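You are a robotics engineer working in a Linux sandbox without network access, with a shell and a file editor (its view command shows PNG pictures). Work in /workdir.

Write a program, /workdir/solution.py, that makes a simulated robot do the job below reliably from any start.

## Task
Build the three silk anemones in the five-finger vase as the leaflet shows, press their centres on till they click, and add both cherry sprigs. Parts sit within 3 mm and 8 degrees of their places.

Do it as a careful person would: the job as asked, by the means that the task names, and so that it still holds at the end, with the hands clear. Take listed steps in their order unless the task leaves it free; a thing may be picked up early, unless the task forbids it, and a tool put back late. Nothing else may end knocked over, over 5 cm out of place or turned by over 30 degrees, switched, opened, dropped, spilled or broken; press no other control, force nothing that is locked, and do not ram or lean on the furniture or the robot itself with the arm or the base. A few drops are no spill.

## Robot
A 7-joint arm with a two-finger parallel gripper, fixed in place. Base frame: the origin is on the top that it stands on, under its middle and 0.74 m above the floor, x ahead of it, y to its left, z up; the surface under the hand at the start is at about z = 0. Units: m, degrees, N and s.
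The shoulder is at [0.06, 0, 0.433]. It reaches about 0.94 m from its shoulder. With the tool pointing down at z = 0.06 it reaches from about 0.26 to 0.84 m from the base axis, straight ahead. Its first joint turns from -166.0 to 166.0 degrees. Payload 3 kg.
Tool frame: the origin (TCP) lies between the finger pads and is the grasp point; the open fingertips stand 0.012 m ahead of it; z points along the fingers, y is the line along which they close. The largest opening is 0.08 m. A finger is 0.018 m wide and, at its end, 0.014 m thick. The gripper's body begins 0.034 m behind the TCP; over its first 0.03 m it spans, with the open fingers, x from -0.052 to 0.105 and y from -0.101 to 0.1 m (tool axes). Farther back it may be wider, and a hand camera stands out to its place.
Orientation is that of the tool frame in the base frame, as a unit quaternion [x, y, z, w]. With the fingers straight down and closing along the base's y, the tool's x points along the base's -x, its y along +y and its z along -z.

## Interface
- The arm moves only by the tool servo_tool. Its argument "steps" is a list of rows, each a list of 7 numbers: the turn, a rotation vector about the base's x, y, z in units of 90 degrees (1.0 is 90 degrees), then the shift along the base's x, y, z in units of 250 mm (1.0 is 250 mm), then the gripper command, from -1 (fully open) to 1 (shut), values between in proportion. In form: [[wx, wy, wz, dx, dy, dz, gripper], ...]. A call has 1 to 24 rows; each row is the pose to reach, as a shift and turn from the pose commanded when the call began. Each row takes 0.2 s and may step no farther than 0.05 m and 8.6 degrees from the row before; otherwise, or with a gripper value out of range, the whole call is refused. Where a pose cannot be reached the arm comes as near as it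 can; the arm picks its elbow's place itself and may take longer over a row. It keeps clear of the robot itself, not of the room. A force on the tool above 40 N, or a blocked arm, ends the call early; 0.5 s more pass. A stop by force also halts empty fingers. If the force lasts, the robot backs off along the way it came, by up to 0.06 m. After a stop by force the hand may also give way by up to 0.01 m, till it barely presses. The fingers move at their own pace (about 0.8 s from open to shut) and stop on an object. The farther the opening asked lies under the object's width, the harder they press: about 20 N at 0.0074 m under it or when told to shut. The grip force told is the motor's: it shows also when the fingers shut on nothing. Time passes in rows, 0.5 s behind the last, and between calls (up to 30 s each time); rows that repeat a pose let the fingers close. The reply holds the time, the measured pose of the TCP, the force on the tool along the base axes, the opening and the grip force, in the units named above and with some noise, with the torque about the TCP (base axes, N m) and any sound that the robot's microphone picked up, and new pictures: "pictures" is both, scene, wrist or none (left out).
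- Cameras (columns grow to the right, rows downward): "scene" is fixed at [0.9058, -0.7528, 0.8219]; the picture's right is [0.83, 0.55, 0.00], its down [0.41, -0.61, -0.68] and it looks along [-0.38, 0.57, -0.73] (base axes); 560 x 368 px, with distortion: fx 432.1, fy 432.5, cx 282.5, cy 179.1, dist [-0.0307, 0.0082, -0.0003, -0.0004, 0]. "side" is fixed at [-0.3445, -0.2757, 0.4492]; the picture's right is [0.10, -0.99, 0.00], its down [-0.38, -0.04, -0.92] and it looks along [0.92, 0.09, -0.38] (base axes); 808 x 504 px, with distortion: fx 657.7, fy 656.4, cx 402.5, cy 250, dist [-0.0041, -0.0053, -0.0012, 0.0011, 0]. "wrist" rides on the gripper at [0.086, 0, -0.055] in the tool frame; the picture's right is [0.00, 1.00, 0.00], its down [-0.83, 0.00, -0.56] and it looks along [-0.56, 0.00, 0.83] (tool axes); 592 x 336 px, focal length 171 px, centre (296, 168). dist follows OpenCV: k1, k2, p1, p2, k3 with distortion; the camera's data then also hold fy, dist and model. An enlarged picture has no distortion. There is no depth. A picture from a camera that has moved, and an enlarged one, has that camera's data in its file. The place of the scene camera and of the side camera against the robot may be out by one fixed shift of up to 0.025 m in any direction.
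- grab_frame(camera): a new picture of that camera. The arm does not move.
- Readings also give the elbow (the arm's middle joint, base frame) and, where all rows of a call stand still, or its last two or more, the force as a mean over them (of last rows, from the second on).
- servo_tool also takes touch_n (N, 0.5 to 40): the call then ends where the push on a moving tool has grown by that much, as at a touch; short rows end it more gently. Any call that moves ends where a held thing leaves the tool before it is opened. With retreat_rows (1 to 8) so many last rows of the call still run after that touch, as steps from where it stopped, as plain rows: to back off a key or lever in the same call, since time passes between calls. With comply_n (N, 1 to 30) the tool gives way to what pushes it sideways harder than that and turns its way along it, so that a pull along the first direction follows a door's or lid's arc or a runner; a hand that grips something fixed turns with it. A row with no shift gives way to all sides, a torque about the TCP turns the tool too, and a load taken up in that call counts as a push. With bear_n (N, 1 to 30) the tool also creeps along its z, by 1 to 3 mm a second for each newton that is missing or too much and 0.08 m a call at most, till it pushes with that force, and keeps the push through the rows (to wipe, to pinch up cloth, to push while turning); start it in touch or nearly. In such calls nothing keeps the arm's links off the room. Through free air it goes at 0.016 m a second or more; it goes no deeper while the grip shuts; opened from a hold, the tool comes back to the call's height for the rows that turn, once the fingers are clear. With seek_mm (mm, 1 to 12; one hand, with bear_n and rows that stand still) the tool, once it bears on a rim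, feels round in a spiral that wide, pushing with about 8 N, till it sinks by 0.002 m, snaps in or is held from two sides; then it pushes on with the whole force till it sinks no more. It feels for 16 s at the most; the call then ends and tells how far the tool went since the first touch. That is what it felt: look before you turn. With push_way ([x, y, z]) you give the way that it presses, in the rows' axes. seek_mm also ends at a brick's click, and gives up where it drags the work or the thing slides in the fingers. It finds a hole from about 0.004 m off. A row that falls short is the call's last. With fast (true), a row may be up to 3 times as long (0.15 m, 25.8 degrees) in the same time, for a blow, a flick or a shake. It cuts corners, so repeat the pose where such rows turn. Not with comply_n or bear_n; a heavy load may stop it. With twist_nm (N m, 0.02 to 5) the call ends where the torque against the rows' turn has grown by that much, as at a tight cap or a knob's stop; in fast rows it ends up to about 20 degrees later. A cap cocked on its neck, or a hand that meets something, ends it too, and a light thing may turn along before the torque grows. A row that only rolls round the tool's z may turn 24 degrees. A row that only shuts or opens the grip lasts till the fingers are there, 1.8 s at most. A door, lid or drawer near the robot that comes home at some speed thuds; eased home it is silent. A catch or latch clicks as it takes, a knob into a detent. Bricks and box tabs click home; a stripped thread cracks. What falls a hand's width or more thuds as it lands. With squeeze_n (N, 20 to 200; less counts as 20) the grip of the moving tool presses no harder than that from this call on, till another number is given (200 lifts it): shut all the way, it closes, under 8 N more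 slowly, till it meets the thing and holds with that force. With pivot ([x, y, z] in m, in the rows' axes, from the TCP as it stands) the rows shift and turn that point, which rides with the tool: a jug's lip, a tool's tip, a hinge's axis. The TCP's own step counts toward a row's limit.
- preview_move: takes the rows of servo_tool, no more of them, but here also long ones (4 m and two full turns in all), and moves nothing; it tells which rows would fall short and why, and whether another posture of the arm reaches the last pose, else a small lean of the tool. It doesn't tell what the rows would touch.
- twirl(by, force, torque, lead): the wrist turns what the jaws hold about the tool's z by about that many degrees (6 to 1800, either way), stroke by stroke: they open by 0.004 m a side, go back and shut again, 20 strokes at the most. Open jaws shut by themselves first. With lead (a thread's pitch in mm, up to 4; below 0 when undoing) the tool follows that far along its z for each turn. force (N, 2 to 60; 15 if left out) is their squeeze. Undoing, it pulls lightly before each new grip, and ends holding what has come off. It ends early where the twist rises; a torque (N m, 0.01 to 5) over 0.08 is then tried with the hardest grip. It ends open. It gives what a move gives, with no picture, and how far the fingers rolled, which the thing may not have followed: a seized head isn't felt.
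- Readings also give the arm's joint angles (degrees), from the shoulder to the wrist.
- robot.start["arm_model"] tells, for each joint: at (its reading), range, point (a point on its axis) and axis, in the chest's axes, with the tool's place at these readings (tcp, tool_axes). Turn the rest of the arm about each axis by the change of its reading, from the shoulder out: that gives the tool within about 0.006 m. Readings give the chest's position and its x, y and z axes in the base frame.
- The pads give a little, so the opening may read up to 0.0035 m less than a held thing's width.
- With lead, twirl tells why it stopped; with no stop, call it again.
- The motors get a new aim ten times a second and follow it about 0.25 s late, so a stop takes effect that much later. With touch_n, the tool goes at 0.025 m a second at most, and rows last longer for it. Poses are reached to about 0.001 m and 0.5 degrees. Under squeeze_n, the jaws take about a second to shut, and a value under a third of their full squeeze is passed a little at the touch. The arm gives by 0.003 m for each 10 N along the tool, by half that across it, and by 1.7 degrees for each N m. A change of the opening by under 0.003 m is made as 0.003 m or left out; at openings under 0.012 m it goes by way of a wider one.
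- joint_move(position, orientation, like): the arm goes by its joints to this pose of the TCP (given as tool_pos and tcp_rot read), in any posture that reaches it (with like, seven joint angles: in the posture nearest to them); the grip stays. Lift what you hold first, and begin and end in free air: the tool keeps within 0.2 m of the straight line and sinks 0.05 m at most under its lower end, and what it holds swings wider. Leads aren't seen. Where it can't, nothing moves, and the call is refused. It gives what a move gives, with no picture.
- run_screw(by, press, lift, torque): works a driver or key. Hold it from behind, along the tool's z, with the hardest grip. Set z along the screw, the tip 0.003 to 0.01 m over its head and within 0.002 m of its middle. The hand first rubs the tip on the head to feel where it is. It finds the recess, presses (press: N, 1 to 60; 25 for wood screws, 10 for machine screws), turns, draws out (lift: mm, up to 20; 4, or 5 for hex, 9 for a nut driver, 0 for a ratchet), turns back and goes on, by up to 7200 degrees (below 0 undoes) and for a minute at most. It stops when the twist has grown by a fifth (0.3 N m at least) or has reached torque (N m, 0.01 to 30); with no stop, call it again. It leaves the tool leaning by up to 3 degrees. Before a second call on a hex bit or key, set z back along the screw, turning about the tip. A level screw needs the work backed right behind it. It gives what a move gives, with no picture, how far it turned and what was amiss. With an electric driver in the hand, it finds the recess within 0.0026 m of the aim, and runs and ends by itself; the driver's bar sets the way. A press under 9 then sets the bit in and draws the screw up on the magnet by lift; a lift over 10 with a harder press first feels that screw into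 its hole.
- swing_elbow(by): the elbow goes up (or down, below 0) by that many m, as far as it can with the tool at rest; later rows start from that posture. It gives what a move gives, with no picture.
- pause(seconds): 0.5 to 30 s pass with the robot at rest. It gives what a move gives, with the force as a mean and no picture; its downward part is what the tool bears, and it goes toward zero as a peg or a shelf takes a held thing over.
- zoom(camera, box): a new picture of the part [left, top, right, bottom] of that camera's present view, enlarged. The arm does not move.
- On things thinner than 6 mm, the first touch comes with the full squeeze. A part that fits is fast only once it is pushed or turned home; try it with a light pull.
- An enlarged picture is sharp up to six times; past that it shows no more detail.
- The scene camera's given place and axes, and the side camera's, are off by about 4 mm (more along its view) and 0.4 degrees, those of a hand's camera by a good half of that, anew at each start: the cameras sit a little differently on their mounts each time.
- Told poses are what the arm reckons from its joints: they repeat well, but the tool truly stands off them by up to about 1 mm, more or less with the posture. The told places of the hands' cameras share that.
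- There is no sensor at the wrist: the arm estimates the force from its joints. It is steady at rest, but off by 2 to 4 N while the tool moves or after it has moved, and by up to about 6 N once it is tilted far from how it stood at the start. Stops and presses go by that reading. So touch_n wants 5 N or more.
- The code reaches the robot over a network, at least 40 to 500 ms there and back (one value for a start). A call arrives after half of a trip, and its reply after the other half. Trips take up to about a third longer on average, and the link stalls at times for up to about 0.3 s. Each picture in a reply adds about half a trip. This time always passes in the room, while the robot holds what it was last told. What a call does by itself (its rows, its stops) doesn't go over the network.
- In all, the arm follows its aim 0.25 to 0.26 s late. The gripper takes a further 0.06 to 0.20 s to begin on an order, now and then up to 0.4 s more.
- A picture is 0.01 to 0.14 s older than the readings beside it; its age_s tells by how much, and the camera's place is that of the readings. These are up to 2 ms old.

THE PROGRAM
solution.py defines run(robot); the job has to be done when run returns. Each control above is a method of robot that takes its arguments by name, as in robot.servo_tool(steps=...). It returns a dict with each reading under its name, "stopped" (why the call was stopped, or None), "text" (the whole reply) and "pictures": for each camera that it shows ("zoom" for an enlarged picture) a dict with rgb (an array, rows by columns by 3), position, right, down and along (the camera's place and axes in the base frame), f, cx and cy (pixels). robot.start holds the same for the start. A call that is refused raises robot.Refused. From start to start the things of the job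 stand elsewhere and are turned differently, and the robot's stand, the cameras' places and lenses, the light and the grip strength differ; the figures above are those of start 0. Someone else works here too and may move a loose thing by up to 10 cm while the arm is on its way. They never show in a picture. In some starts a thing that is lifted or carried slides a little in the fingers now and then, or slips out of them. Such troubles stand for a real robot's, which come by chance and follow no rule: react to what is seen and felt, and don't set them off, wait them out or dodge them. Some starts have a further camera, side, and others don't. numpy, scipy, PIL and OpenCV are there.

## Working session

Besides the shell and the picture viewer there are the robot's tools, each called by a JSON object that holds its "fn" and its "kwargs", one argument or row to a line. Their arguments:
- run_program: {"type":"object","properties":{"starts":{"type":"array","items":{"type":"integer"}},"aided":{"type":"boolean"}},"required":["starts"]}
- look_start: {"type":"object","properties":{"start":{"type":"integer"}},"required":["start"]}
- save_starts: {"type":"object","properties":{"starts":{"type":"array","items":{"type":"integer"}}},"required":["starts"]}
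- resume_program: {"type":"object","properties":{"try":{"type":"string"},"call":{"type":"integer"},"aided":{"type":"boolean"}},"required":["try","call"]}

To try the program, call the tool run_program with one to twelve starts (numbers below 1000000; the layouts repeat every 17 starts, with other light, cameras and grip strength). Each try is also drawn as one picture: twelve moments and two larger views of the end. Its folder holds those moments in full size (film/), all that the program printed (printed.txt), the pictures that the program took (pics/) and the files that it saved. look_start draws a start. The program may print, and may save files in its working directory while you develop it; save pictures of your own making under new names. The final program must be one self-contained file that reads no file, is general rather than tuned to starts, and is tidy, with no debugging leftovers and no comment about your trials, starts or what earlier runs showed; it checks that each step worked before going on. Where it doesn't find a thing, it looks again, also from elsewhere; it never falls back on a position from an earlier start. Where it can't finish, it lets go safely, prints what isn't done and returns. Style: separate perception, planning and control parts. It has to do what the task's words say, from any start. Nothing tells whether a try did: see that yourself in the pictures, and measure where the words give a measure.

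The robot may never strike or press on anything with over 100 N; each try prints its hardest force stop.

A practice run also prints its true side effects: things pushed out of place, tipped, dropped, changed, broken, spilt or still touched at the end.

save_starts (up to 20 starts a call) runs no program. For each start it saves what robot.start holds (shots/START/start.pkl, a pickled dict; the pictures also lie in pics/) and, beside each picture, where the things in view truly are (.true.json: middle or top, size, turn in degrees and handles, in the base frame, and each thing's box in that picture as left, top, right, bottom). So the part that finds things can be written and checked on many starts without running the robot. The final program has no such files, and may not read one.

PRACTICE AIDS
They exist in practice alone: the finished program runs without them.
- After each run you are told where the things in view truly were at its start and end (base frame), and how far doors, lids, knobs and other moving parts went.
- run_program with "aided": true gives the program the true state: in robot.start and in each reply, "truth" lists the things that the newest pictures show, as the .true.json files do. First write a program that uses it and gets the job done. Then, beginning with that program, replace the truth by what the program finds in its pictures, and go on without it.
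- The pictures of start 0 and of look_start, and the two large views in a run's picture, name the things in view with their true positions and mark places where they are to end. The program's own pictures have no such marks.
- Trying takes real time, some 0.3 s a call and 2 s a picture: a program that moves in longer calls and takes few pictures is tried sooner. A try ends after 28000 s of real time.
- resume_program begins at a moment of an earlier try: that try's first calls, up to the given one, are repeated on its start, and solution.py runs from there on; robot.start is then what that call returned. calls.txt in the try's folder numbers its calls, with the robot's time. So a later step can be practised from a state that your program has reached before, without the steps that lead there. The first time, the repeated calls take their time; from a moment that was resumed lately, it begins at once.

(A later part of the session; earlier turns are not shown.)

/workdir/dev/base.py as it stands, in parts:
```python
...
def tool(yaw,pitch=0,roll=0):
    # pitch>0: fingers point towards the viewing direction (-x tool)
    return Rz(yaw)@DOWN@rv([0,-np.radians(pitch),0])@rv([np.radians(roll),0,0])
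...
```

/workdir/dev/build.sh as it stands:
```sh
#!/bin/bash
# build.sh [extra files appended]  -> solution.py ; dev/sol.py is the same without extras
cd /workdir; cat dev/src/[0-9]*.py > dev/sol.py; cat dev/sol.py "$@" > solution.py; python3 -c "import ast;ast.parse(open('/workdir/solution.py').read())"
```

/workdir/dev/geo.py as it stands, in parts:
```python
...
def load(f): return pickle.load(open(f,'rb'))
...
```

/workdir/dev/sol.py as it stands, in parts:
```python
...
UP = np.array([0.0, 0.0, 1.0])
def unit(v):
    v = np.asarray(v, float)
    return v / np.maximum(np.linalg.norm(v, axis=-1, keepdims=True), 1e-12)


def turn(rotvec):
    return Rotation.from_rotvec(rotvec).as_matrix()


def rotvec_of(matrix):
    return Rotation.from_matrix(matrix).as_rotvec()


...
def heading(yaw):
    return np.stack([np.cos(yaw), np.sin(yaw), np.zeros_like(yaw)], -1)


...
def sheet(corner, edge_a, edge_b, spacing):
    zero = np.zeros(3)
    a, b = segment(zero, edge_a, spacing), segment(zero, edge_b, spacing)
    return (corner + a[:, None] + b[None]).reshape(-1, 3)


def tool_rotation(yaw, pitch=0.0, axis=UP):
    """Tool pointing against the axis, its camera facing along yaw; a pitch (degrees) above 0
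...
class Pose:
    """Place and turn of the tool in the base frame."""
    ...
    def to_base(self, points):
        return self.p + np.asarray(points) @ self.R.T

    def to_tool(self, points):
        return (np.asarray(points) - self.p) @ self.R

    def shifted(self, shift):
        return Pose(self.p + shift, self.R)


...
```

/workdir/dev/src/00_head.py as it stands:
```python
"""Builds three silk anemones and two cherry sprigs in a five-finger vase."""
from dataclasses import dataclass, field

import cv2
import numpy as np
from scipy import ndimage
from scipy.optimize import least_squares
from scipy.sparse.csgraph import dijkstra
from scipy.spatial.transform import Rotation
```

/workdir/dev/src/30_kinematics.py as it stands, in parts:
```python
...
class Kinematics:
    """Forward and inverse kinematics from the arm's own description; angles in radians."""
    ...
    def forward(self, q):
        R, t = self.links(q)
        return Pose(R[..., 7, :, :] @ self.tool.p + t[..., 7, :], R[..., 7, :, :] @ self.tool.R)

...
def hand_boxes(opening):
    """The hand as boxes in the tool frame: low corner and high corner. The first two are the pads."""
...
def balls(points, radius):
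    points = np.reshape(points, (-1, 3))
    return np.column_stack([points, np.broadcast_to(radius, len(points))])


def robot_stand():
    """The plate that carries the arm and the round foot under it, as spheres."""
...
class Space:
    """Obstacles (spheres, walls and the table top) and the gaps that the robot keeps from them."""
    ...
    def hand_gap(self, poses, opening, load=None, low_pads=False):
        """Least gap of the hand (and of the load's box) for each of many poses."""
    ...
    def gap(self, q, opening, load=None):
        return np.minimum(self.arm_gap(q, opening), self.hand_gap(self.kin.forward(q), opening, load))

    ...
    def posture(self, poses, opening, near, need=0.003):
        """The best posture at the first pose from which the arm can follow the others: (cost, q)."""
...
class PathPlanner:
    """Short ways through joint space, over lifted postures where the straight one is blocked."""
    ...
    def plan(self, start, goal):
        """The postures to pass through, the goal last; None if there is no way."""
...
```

```bash
cd /workdir; cat > dev/src/20_pictures.py <<'E'

# ======================================================================================
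# Perception: pictures and colours
# ======================================================================================

class Picture:
    """A picture with its camera. Pixel coordinates have the first pixel's middle at (0.5, 0.5)."""

    def __init__(self, data, error=None, tool=None, opening=None):
        self.data, self.tool, self.opening = data, tool, opening
        self.rgb = np.asarray(data["rgb"])
        self.size = np.array(self.rgb.shape[1::-1], float)
        self.focal = np.array([data["f"], data.get("fy", data["f"])], float)
        self.centre = np.array([data["cx"], data["cy"]], float)
        self.dist = data.get("dist")
        u, _, v = np.linalg.svd(np.stack([data["right"], data["down"], data["along"]], 1))
        self.told = Pose(np.array(data["position"], float), u @ v)
        self.correct(np.zeros(6) if error is None else error)

    def correct(self, error):
        """Apply the camera's mounting error: a shift and a turn in its own axes."""
        self.eye, self.R = self.told.to_base(error[:3]), self.told.R @ turn(error[3:])
        return self

    def project(self, points):
        local = (np.asarray(points) - self.eye) @ self.R
        xy = local[..., :2] / np.maximum(local[..., 2:], 1e-4)
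        if self.dist is not None:
            k1, k2, p1, p2, k3 = self.dist
            x, y = np.moveaxis(np.clip(xy, -1.6, 1.6), -1, 0)
            r2 = x * x + y * y
            xy = xy * (1 + r2 * (k1 + r2 * (k2 + r2 * k3)))[..., None] + np.stack(
                [2 * p1 * x * y + p2 * (r2 + 2 * x * x), p1 * (r2 + 2 * y * y) + 2 * p2 * x * y], -1)
        return self.centre + self.focal * xy

    def rays(self, uv):
        xy = (np.asarray(uv) - self.centre) / self.focal
        return unit(np.concatenate([xy, np.ones_like(xy[..., :1])], -1) @ self.R.T)

    def on_plane(self, uv, point, normal=UP):
        rays = self.rays(uv)
        return self.eye + rays * (((point - self.eye) @ normal) / (rays @ normal))[..., None]

    def inside(self, uv, border=1.0):
        return np.all((uv > border) & (uv < self.size - border), -1)

    def scale(self, point):
        """Pixels for a metre at this point."""
        return self.focal[0] / max((point - self.eye) @ self.R[:, 2], 1e-3)

    def sample(self, image, uv):
        """Values of an image of this picture's size at many places."""
        flat = np.clip(np.reshape(uv, (-1, 2)) - 0.5, -9, 9000).astype(np.float32)
        count, width = len(flat), 512
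        flat = np.resize(flat, (-(-max(count, 1) // width), width, 2))
        values = cv2.remap(image, flat, None, cv2.INTER_LINEAR, borderMode=cv2.BORDER_REPLICATE)
        return values.reshape((-1,) + image.shape[2:])[:count].reshape(np.shape(uv)[:-1] + image.shape[2:])

    def behind_hand(self, points, grow=0.0006):
        """Which points the robot's own fingers or hand cover in this picture."""
        hidden = np.zeros(np.shape(points)[:-1], bool)
        if self.tool is None:
            return hidden
        eye = self.tool.to_tool(self.eye)
        way = self.tool.to_tool(points) - eye
        way = np.where(np.abs(way) < 1e-9, 1e-9, way)
        for low, high in hand_boxes(self.opening)[:7]:
            a, b = (low - grow - eye) / way, (high + grow - eye) / way
            enter, leave = np.minimum(a, b).max(-1), np.maximum(a, b).min(-1)
            hidden |= (enter < leave) & (enter > 0) & (enter < 1)
        return hidden

    @cached_property
    def tones(self):
        """Log of green over red, log of blue over green, log of the brightest channel."""
        logs = np.log(cv2.GaussianBlur(self.rgb.astype(np.float32), (0, 0), 0.7) + 4)
        return np.dstack([logs[..., 1] - logs[..., 0], logs[..., 2] - logs[..., 1], logs.max(2)])

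    @cached_property
    def table(self):
        """1 where the picture has the table's teal."""
        a, b = self.tones[..., 0], self.tones[..., 1]
        return ((a > 0.09) & (b > -0.25) & (b < 0.14) & (a + b > 0.0)).astype(np.float32)


@dataclass
class Grid:
    """Square cells over the table's plane; rows run along y and columns along x."""
    low: np.ndarray
    high: np.ndarray
    cell: float

    def points(self, height=0.0):
        x, y = np.meshgrid(*(np.arange(a, b, self.cell) for a, b in zip(self.low, self.high)))
        return np.dstack([x, y, np.full_like(x, height)])

    def place(self, column_row):
        xy = self.low + np.asarray(column_row) * self.cell
        return np.concatenate([xy, np.zeros_like(xy[..., :1])], -1)

    def index(self, points):
        return (np.asarray(points)[..., :2] - self.low) / self.cell


@dataclass
class Table:
    middle: np.ndarray
    along: np.ndarray
    half: np.ndarray

    @property
    def across(self):
        return np.cross(UP, self.along)

    def place(self, along, across):
        return self.middle + np.multiply.outer(along, self.along) + np.multiply.outer(across, self.across)

    def local(self, points):
        return (points - self.middle) @ np.stack([self.along, self.across], 1)

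    def room(self, points):
        """Distance from the nearest edge, below 0 off the table."""
        return (self.half - np.abs(self.local(points))).min(-1)

    def grid(self, cell):
        corners = self.place(self.half[0] * np.array([1, 1, -1, -1]), self.half[1] * np.array([1, -1, 1, -1]))
        return Grid(corners[:, :2].min(0), corners[:, :2].max(0), cell)


def find_table(pictures):
    """The rectangle round the largest patch of the table's colour in the plane z = 0."""
    grid = Grid(np.array([-1.0, -1.4]), np.array([1.6, 1.4]), 0.005)
    points = grid.points()
    seen = np.zeros(points.shape[:2], bool)
    for picture in pictures:
        uv = picture.project(points)
        seen |= picture.inside(uv) & (picture.sample(picture.table, uv) > 0.7)
    labels, count = ndimage.label(ndimage.binary_opening(seen, iterations=2))
    if count == 0:
        return None
    sizes = np.bincount(labels.ravel())[1:]
    cells = np.argwhere(np.isin(labels, 1 + np.flatnonzero(sizes > 0.2 * sizes.max())))[:, ::-1]
    hull = grid.place(cv2.convexHull(cells.astype(np.int32))[:, 0].astype(float))
    outline = grid.place(cv2.approxPolyDP(cv2.convexHull(cells.astype(np.int32)), 2.5, True)[:, 0].astype(float))
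    edges = np.roll(outline, -1, 0) - outline
    along = unit(edges[np.linalg.norm(edges, axis=1).argmax()])
    local = hull @ np.stack([along, np.cross(UP, along)], 1)
    middle, half = (local.max(0) + local.min(0)) / 2, np.ptp(local, axis=0) / 2
    table = Table(middle[0] * along + middle[1] * np.cross(UP, along), along, half)
    return table if half[0] >= half[1] else Table(table.middle, table.across, half[::-1])
E
sed -i 's/^from dataclasses import dataclass, field/from dataclasses import dataclass, field\nfrom functools import cached_property/' dev/src/00_head.py
cat > dev/src/40_control.py <<'E'

# ======================================================================================
# Control
# ======================================================================================

class Arm:
    """The robot's controls in metres and poses, with the pose it was last told kept track of."""

    FULL_OPENING = 0.08

    def __init__(self, robot):
        self.robot = robot
        self.heard = ""
        self._read(robot.start)
        self.aim = self.pose
        self.asked = min(self.opening, self.FULL_OPENING)
        self.camera_error = np.zeros(6)
        self.lens = Picture(robot.start["pictures"]["wrist"])
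        self.mount = Pose(self.pose.to_tool(self.lens.eye), self.pose.R.T @ self.lens.R)

    def _read(self, reply):
        self.pose = Pose(np.array(reply["tool_pos"], float), Rotation.from_quat(reply["tcp_rot"]).as_matrix())
        self.q = np.radians(reply["joint angles"])
        self.opening = reply["grip_width"]
        self.force = np.array(reply["contact_force"], float)
        self.text = reply["text"]
        self.heard += self.text

    def _servo(self, rows, end, **options):
        """Send the rows; True if all of them ran."""
        reply = self.robot.servo_tool(steps=[[float(x) for x in row] for row in rows], **options)
        self._read(reply)
        cut_short = bool(reply["stopped"]) or "out of reach" in self.text
        give = 0.003 + 0.0004 * np.linalg.norm(self.force)
        if cut_short or np.linalg.norm(self.pose.p - end.p) > give:
            self.aim = self.pose
            return False
        self.aim = end
        return True

    def _rows(self, target, step):
        shift, spin = target.p - self.aim.p, rotvec_of(target.R @ self.aim.R.T)
        count = max(1, int(np.ceil(max(np.linalg.norm(shift) / step, np.degrees(np.linalg.norm(spin)) / 6))))
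        grip = float(np.clip(1 - 2 * self.asked / self.FULL_OPENING, -1, 1))
        shares = np.arange(1, count + 1) / count
        return [[*(spin * s / (np.pi / 2)), *(shift * s / 0.25), grip] for s in shares], shift, spin

    def line(self, target, step=0.02, rest=1, **options):
        """Straight move; False if a touch, a force or the arm's reach ended it early."""
        while True:
            rows, shift, spin = self._rows(target, step)
            if len(rows) + rest <= 24:
                return self._servo(rows + rows[-1:] * rest, target, **options)
            share = min(20, len(rows) - 1) / len(rows)
            end = Pose(self.aim.p + shift * share, turn(spin * share) @ self.aim.R)
            if not self._servo(rows[:min(20, len(rows) - 1)], end, **options):
                return False

    def settle(self, target, within=0.0003, tries=3):
        """Go to the target and take out what the joints' friction leaves over."""
        if not self.line(target):
            return False
        for _ in range(tries):
            miss = target.p - self.pose.p
            if np.linalg.norm(miss) < within * 1.5:
                break
            if not self.line(self.aim.shifted(miss * 0.8)):
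                return False
        return True

    def can_reach(self, target):
        rows, _, _ = self._rows(target, 0.02)
        return "fall short" not in self.robot.preview_move(
            steps=[[float(x) for x in row] for row in rows[-24:]])["text"]

    def grip(self, opening, **options):
        self.asked = opening
        self.line(self.aim, rest=2, **options)

    def joint_move(self, pose, q):
        try:
            reply = self.robot.joint_move(position=[float(x) for x in pose.p],
                                          orientation=[float(x) for x in Rotation.from_matrix(pose.R).as_quat()],
                                          like=[float(x) for x in np.degrees(q)])
        except self.robot.Refused:
            return False
        self._read(reply)
        arrived = not reply["stopped"] and np.linalg.norm(self.pose.p - pose.p) < 0.004
        self.aim = pose if arrived else self.pose
        return arrived

    def eye_at(self, pose):
        return pose.p + pose.R @ self.mount.p

    def look(self, points=None, least=1.0):
        """A picture of the hand's camera, enlarged so far as these points stay in it."""
        if points is None:
            data = self.robot.grab_frame(camera="wrist")["pictures"]["wrist"]
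            return Picture(data, self.camera_error, self.pose, self.opening)
        lens = self.lens
        lens.told = Pose(self.eye_at(self.pose), self.pose.R @ self.mount.R)
        uv = np.clip(lens.correct(self.camera_error).project(np.reshape(points, (-1, 3))), 0, lens.size)
        zoom = np.clip((lens.size / np.maximum(np.ptp(uv, axis=0), 1)).min(), max(least, 1.05), 6.0)
        return self.look_at_box((uv.min(0) + uv.max(0)) / 2, zoom)

    def look_at_box(self, middle, zoom):
        half = self.lens.size / zoom / 2
        middle = np.clip(middle, half, self.lens.size - half)
        reply = self.robot.zoom(camera="wrist", box=[float(x) for x in (*(middle - half), *(middle + half))])
        return Picture(reply["pictures"]["zoom"], self.camera_error, self.pose, self.opening)

    def look_from_afar(self):
        """Pictures of the cameras that are fixed in the room."""
        names = [name for name in self.robot.start["pictures"] if name != "wrist"]
        return [Picture(self.robot.grab_frame(camera=name)["pictures"][name]) for name in names]
E
cat > dev/t_survey.py <<'E'

import pickle
def run(robot):
    arm=Arm(robot); kin=Kinematics(robot.start)
    table=find_table([Picture(p) for k,p in robot.start['pictures'].items() if k!='side'])
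    walls=[(table.place(0,s*table.half[1]),-s*table.across) for s in (1,-1)]
    walls=[w for w in walls if Space(kin,np.zeros((0,4)),[w]).gap(arm.q[None],0.08)[0]>0]
    lid=sheet(table.place(-table.half[0],-table.half[1])+UP*0.2,table.along*2*table.half[0],table.across*2*table.half[1],0.08)
    lid=lid[np.linalg.norm(lid[:,:2]-kin.shoulder[:2],axis=1)>0.2]
    space=Space(kin,np.vstack([robot_stand(),balls(lid,0.06)]),walls)
    pics=[]
    ax=table.along*np.sign(table.along@(table.middle-kin.shoulder))
    for u,v in [(0,1),(1,1),(1,-1),(0,-1),(-1,-1),(-1,1)]:
        target=table.middle+ax*u*table.half[0]*0.6+table.across*v*table.half[1]*0.5
        eye=table.middle+ax*u*table.half[0]*0.5+table.across*v*table.half[1]*0.3
        out=(eye-kin.shoulder)*[1,1,0]; r=np.linalg.norm(out); out/=r
        best=None
        if r<0.3: eye=eye+ax*(np.sqrt(0.3**2-(out@table.across*r)**2)-out@ax*r)
        for yaw in np.arctan2(ax[1],ax[0])+np.radians([90,-90]):
          for h in (0.47,0.52):
            e=eye+UP*h; look=unit(target-e); f=heading(np.array(yaw))
            pitch=np.degrees(np.arctan2(look@f,-look[2]))-19.7
            R=tool_rotation(yaw,pitch); P=Pose(e-R@arm.mount.p,R)
            if space.hand_gap(Pose(P.p[None],P.R[None]),0.08)[0]<0.02: continue
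            b=space.posture([P],0.08,arm.q,0.02)
            if b and (best is None or b[0]<best[0]): best=(b[0],b[1],P)
        if best is None: print('no pose',u,v); continue
        way=PathPlanner(space,0.08).plan(arm.q,best[1])
        if not way: print('no way',u,v); continue
        ok=all(arm.joint_move(kin.forward(q),q) for q in way)
        if not ok: print('failed',u,v,arm.text); continue
        uv=Picture(dict(robot.start['pictures']['wrist'],position=arm.eye_at(arm.pose),**dict(zip(('right','down','along'),(arm.pose.R@arm.mount.R).T)))).project(target)
        p=arm.look_at_box([uv[0],107],1.56); pics.append((p.data,p.tool.p,p.tool.R,p.opening))
    pickle.dump(pics,open('survey.pkl','wb'))
E
dev/build.sh dev/t_survey.py; cat > dev/fake.py <<'E'
import sys,pickle,numpy as np,time,os
sys.path.insert(0,'/workdir'); import solution as S
class Fake:
    class Refused(Exception): pass
    def __init__(s,i): s.start=pickle.load(open(f'/workdir/shots/{i}/start.pkl','rb')); s.o=dict(s.start); s.n=0
    def joint_move(s,position,orientation,like):
        s.o=dict(s.o); s.o.update({'tool_pos':position,'tcp_rot':orientation,'joint angles':like}); s.n+=1; return s.o
    def zoom(s,camera,box): print('  ',np.round(s.o['tool_pos'],2),np.round(s.o['joint angles']),s.n); return {'pictures':{'zoom':s.start['pictures']['wrist']}}
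os.chdir('/tmp')
for i in map(int,sys.argv[1:]):
    t=time.time(); f=Fake(i); T=S.find_table([S.Picture(p) for k,p in f.start['pictures'].items() if k!='side']); print(i,T.middle.round(2),T.along.round(2),T.half.round(2)); S.run(f)
E
python3 dev/fake.py 0 1 5; python3 dev/fake.py 2 3 4 6 7 8 9 10 11 12 13 14 15 16 | grep -v '^   '
```

```text
0 [ 0.43 -0.11  0.  ] [-1.    0.01  0.  ] [0.61 0.35]
   [ 0.43 -0.17  0.43] [-19. -28.   4. 150. -31.  54. -88.] 1
   [ 0.74 -0.17  0.38] [ -3.  27.  -6.  91. -29.  61. -84.] 2
   [ 0.74 -0.06  0.38] [-14.  29.   2.  86.  28.  73.  68.] 4
   [ 0.43 -0.06  0.43] [-16. -25.  -5. 144.  25.  72.  60.] 5
   [ 0.36 -0.06  0.43] [-26. -38.  -0. 154.  25.  78.  56.] 6
   [ 0.26 -0.29  0.45] [-53. -29.  -5. 143.   4.  76.  32.] 7
1 [ 0.6  -0.18  0.  ] [-1.    0.01  0.  ] [0.49 0.34]
   [ 0.6  -0.35  0.4 ] [-38.  23.   3.  91.   9.  73.  52.] 1
no pose 1 1
no pose 1 -1
   [ 0.6  -0.13  0.43] [-25.   7.   4. 109.  26.  75.  60.] 2
   [ 0.36 -0.13  0.43] [-34. -31.  -1. 148.  22.  80.  48.] 3
   [ 0.36 -0.35  0.45] [-45. -10.  -7. 126.   6.  74.  36.] 4
5 [0.37 0.35 0.  ] [-0.71 -0.7   0.  ] [0.6  0.35]
   [0.5  0.22 0.45] [ 27.  -8.  -3. 125.  11.  68.  64.] 1
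   [0.63 0.52 0.38] [ 50.  49.  -2.  55. -27.  80. -80.] 3
   [0.55 0.6  0.38] [42. 48.  4. 56. 26. 77. 84.] 5
   [0.33 0.39 0.43] [ 51. -12.  -5. 134.  31.  61.  76.] 6
   [0.19 0.25 0.43] [ 45. -54.   1. 165.  30.  71.  80.] 7
   [0.37 0.1  0.45] [ 16. -37.  -4. 150.   8.  74.  56.] 8
2 [ 0.4  -0.06  0.  ] [ 1.   -0.02  0.  ] [0.6  0.36]
3 [ 0.51 -0.06  0.  ] [ 1.   -0.01  0.  ] [0.6  0.36]
4 [0.54 0.08 0.  ] [ 1. -0.  0.] [0.57 0.35]
6 [ 0.3  -0.12  0.  ] [ 1.   -0.01  0.  ] [0.61 0.35]
7 [ 0.42 -0.11  0.  ] [ 1. -0.  0.] [0.6  0.35]
8 [0.45 0.03 0.  ] [1. 0. 0.] [0.6  0.35]
9 [ 0.45 -0.12  0.  ] [ 1.   -0.01  0.  ] [0.6  0.35]
10 [ 0.36 -0.11  0.  ] [ 1.   -0.01  0.  ] [0.65 0.35]
11 [ 0.53 -0.11  0.  ] [ 1.   -0.01  0.  ] [0.6  0.36]
12 [ 0.46 -0.06  0.  ] [ 1.   -0.01  0.  ] [0.61 0.37]
13 [ 0.39 -0.13  0.  ] [1.   0.01 0.  ] [0.6  0.35]
14 [ 0.4  -0.11  0.  ] [-1.    0.01  0.  ] [0.61 0.36]
15 [ 0.51 -0.02  0.  ] [ 1. -0.  0.] [0.6  0.35]
16 [0.38 0.36 0.  ] [0.7  0.71 0.  ] [0.58 0.35]
```

```bash
cd /workdir && ls dev dev/src runs && cat dev/build.sh && cat dev/src/00_head.py dev/src/10_geometry.py dev/src/20_pictures.py
```

```text
dev:
ba1.pkl
ba1.py
base.py
build.sh
fake.py
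geo.py
kin.py
m.png
m1.png
meas.py
mont.py
ortho.py
scenes_a.png
scenes_b.png
sol.py
src
t_survey.py
truth.py

dev/src:
00_head.py
10_geometry.py
20_pictures.py
30_kinematics.py
40_control.py

runs:
002_start2
003_start2
004_start2
005_start2
006_start2
#!/bin/bash
# build.sh [extra files appended]  -> solution.py ; dev/sol.py is the same without extras
cd /workdir; cat dev/src/[0-9]*.py > dev/sol.py; cat dev/sol.py "$@" > solution.py; python3 -c "import ast;ast.parse(open('/workdir/solution.py').read())"
"""Builds three silk anemones and two cherry sprigs in a five-finger vase."""
from dataclasses import dataclass, field
from functools import cached_property

import cv2
import numpy as np
from scipy import ndimage
from scipy.optimize import least_squares
from scipy.sparse.csgraph import dijkstra
from scipy.spatial.transform import Rotation

# ======================================================================================
# Geometry
# ======================================================================================

UP = np.array([0.0, 0.0, 1.0])


def unit(v):
    v = np.asarray(v, float)
    return v / np.maximum(np.linalg.norm(v, axis=-1, keepdims=True), 1e-12)


def turn(rotvec):
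    return Rotation.from_rotvec(rotvec).as_matrix()


def rotvec_of(matrix):
    return Rotation.from_matrix(matrix).as_rotvec()


def angle_between(a, b):
    """Angle in degrees."""
    return np.degrees(np.arccos(np.clip(np.sum(unit(a) * unit(b), -1), -1.0, 1.0)))


def heading(yaw):
    return np.stack([np.cos(yaw), np.sin(yaw), np.zeros_like(yaw)], -1)


def frame_about(axis):
    """Rotation that takes the base's z to this axis by the shortest way."""
    side = np.cross(UP, axis)
    if np.linalg.norm(side) < 1e-9:
        return np.eye(3) if axis[2] > 0 else np.diag([1.0, -1.0, -1.0])
    return turn(unit(side) * np.radians(angle_between(UP, axis)))


def circle(centre, axis, radius, count=48):
    t = np.arange(count) * 2 * np.pi / count
    return centre + radius * heading(t) @ frame_about(unit(axis)).T


def segment(a, b, spacing):
    count = max(2, int(np.ceil(np.linalg.norm(np.subtract(b, a)) / spacing)) + 1)
    return np.linspace(a, b, count)


def sheet(corner, edge_a, edge_b, spacing):
    zero = np.zeros(3)
    a, b = segment(zero, edge_a, spacing), segment(zero, edge_b, spacing)
    return (corner + a[:, None] + b[None]).reshape(-1, 3)


def tool_rotation(yaw, pitch=0.0, axis=UP):
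    """Tool pointing against the axis, its camera facing along yaw; a pitch (degrees) above 0
    swings the fingers the way the camera faces."""
    yaw, pitch = np.broadcast_arrays(np.asarray(yaw, float), np.radians(pitch))
    spin = turn(yaw.reshape(-1, 1) * UP)
    lean = turn(pitch.reshape(-1, 1) * np.array([0.0, -1.0, 0.0]))
    result = frame_about(axis) @ spin @ np.diag([-1.0, 1.0, -1.0]) @ lean
    return result.reshape(yaw.shape + (3, 3))


@dataclass
class Pose:
    """Place and turn of the tool in the base frame."""
    p: np.ndarray
    R: np.ndarray

    def to_base(self, points):
        return self.p + np.asarray(points) @ self.R.T

    def to_tool(self, points):
        return (np.asarray(points) - self.p) @ self.R

    def shifted(self, shift):
        return Pose(self.p + shift, self.R)


@dataclass
class Spot:
    """A round part: the middle of its foot and the direction from there to its top."""
    foot: np.ndarray
    axis: np.ndarray

    def at(self, height):
        return self.foot + np.multiply.outer(height, self.axis)

    def in_tool(self, pose):
        return Spot(pose.to_tool(self.foot), self.axis @ pose.R)

    def in_base(self, pose):
        return Spot(pose.to_base(self.foot), pose.R @ self.axis)

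# ======================================================================================
# Perception: pictures and colours
# ======================================================================================

class Picture:
    """A picture with its camera. Pixel coordinates have the first pixel's middle at (0.5, 0.5)."""

    def __init__(self, data, error=None, tool=None, opening=None):
        self.data, self.tool, self.opening = data, tool, opening
        self.rgb = np.asarray(data["rgb"])
        self.size = np.array(self.rgb.shape[1::-1], float)
        self.focal = np.array([data["f"], data.get("fy", data["f"])], float)
        self.centre = np.array([data["cx"], data["cy"]], float)
        self.dist = data.get("dist")
        u, _, v = np.linalg.svd(np.stack([data["right"], data["down"], data["along"]], 1))
        self.told = Pose(np.array(data["position"], float), u @ v)
        self.correct(np.zeros(6) if error is None else error)

    def correct(self, error):
        """Apply the camera's mounting error: a shift and a turn in its own axes."""
        self.eye, self.R = self.told.to_base(error[:3]), self.told.R @ turn(error[3:])
        return self

    def project(self, points):
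        local = (np.asarray(points) - self.eye) @ self.R
        xy = local[..., :2] / np.maximum(local[..., 2:], 1e-4)
        if self.dist is not None:
            k1, k2, p1, p2, k3 = self.dist
            x, y = np.moveaxis(np.clip(xy, -1.6, 1.6), -1, 0)
            r2 = x * x + y * y
            xy = xy * (1 + r2 * (k1 + r2 * (k2 + r2 * k3)))[..., None] + np.stack(
                [2 * p1 * x * y + p2 * (r2 + 2 * x * x), p1 * (r2 + 2 * y * y) + 2 * p2 * x * y], -1)
        return self.centre + self.focal * xy

    def rays(self, uv):
        xy = (np.asarray(uv) - self.centre) / self.focal
        return unit(np.concatenate([xy, np.ones_like(xy[..., :1])], -1) @ self.R.T)

    def on_plane(self, uv, point, normal=UP):
        rays = self.rays(uv)
        return self.eye + rays * (((point - self.eye) @ normal) / (rays @ normal))[..., None]

    def inside(self, uv, border=1.0):
        return np.all((uv > border) & (uv < self.size - border), -1)

    def scale(self, point):
        """Pixels for a metre at this point."""
        return self.focal[0] / max((point - self.eye) @ self.R[:, 2], 1e-3)

    def sample(self, image, uv):
        """Values of an image of this picture's size at many places."""
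        flat = np.clip(np.reshape(uv, (-1, 2)) - 0.5, -9, 9000).astype(np.float32)
        count, width = len(flat), 512
        flat = np.resize(flat, (-(-max(count, 1) // width), width, 2))
        values = cv2.remap(image, flat, None, cv2.INTER_LINEAR, borderMode=cv2.BORDER_REPLICATE)
        return values.reshape((-1,) + image.shape[2:])[:count].reshape(np.shape(uv)[:-1] + image.shape[2:])

    def behind_hand(self, points, grow=0.0006):
        """Which points the robot's own fingers or hand cover in this picture."""
        hidden = np.zeros(np.shape(points)[:-1], bool)
        if self.tool is None:
            return hidden
        eye = self.tool.to_tool(self.eye)
        way = self.tool.to_tool(points) - eye
        way = np.where(np.abs(way) < 1e-9, 1e-9, way)
        for low, high in hand_boxes(self.opening)[:7]:
            a, b = (low - grow - eye) / way, (high + grow - eye) / way
            enter, leave = np.minimum(a, b).max(-1), np.maximum(a, b).min(-1)
            hidden |= (enter < leave) & (enter > 0) & (enter < 1)
        return hidden

    @cached_property
    def tones(self):
        """Log of green over red, log of blue over green, log of the brightest channel."""
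        logs = np.log(cv2.GaussianBlur(self.rgb.astype(np.float32), (0, 0), 0.7) + 4)
        return np.dstack([logs[..., 1] - logs[..., 0], logs[..., 2] - logs[..., 1], logs.max(2)])

    @cached_property
    def table(self):
        """1 where the picture has the table's teal."""
        a, b = self.tones[..., 0], self.tones[..., 1]
        return ((a > 0.09) & (b > -0.25) & (b < 0.14) & (a + b > 0.0)).astype(np.float32)


@dataclass
class Grid:
    """Square cells over the table's plane; rows run along y and columns along x."""
    low: np.ndarray
    high: np.ndarray
    cell: float

    def points(self, height=0.0):
        x, y = np.meshgrid(*(np.arange(a, b, self.cell) for a, b in zip(self.low, self.high)))
        return np.dstack([x, y, np.full_like(x, height)])

    def place(self, column_row):
        xy = self.low + np.asarray(column_row) * self.cell
        return np.concatenate([xy, np.zeros_like(xy[..., :1])], -1)

    def index(self, points):
        return (np.asarray(points)[..., :2] - self.low) / self.cell


@dataclass
class Table:
    middle: np.ndarray
    along: np.ndarray
    half: np.ndarray

    @property
    def across(self):
        return np.cross(UP, self.along)

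    def place(self, along, across):
        return self.middle + np.multiply.outer(along, self.along) + np.multiply.outer(across, self.across)

    def local(self, points):
        return (points - self.middle) @ np.stack([self.along, self.across], 1)

    def room(self, points):
        """Distance from the nearest edge, below 0 off the table."""
        return (self.half - np.abs(self.local(points))).min(-1)

    def grid(self, cell):
        corners = self.place(self.half[0] * np.array([1, 1, -1, -1]), self.half[1] * np.array([1, -1, 1, -1]))
        return Grid(corners[:, :2].min(0), corners[:, :2].max(0), cell)


def find_table(pictures):
    """The rectangle round the largest patch of the table's colour in the plane z = 0."""
    grid = Grid(np.array([-1.0, -1.4]), np.array([1.6, 1.4]), 0.005)
    points = grid.points()
    seen = np.zeros(points.shape[:2], bool)
    for picture in pictures:
        uv = picture.project(points)
        seen |= picture.inside(uv) & (picture.sample(picture.table, uv) > 0.7)
    labels, count = ndimage.label(ndimage.binary_opening(seen, iterations=2))
    if count == 0:
        return None
    sizes = np.bincount(labels.ravel())[1:]
    cells = np.argwhere(np.isin(labels, 1 + np.flatnonzero(sizes > 0.2 * sizes.max())))[:, ::-1]
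    hull = grid.place(cv2.convexHull(cells.astype(np.int32))[:, 0].astype(float))
    outline = grid.place(cv2.approxPolyDP(cv2.convexHull(cells.astype(np.int32)), 2.5, True)[:, 0].astype(float))
    edges = np.roll(outline, -1, 0) - outline
    along = unit(edges[np.linalg.norm(edges, axis=1).argmax()])
    local = hull @ np.stack([along, np.cross(UP, along)], 1)
    middle, half = (local.max(0) + local.min(0)) / 2, np.ptp(local, axis=0) / 2
    table = Table(middle[0] * along + middle[1] * np.cross(UP, along), along, half)
    return table if half[0] >= half[1] else Table(table.middle, table.across, half[::-1])
```

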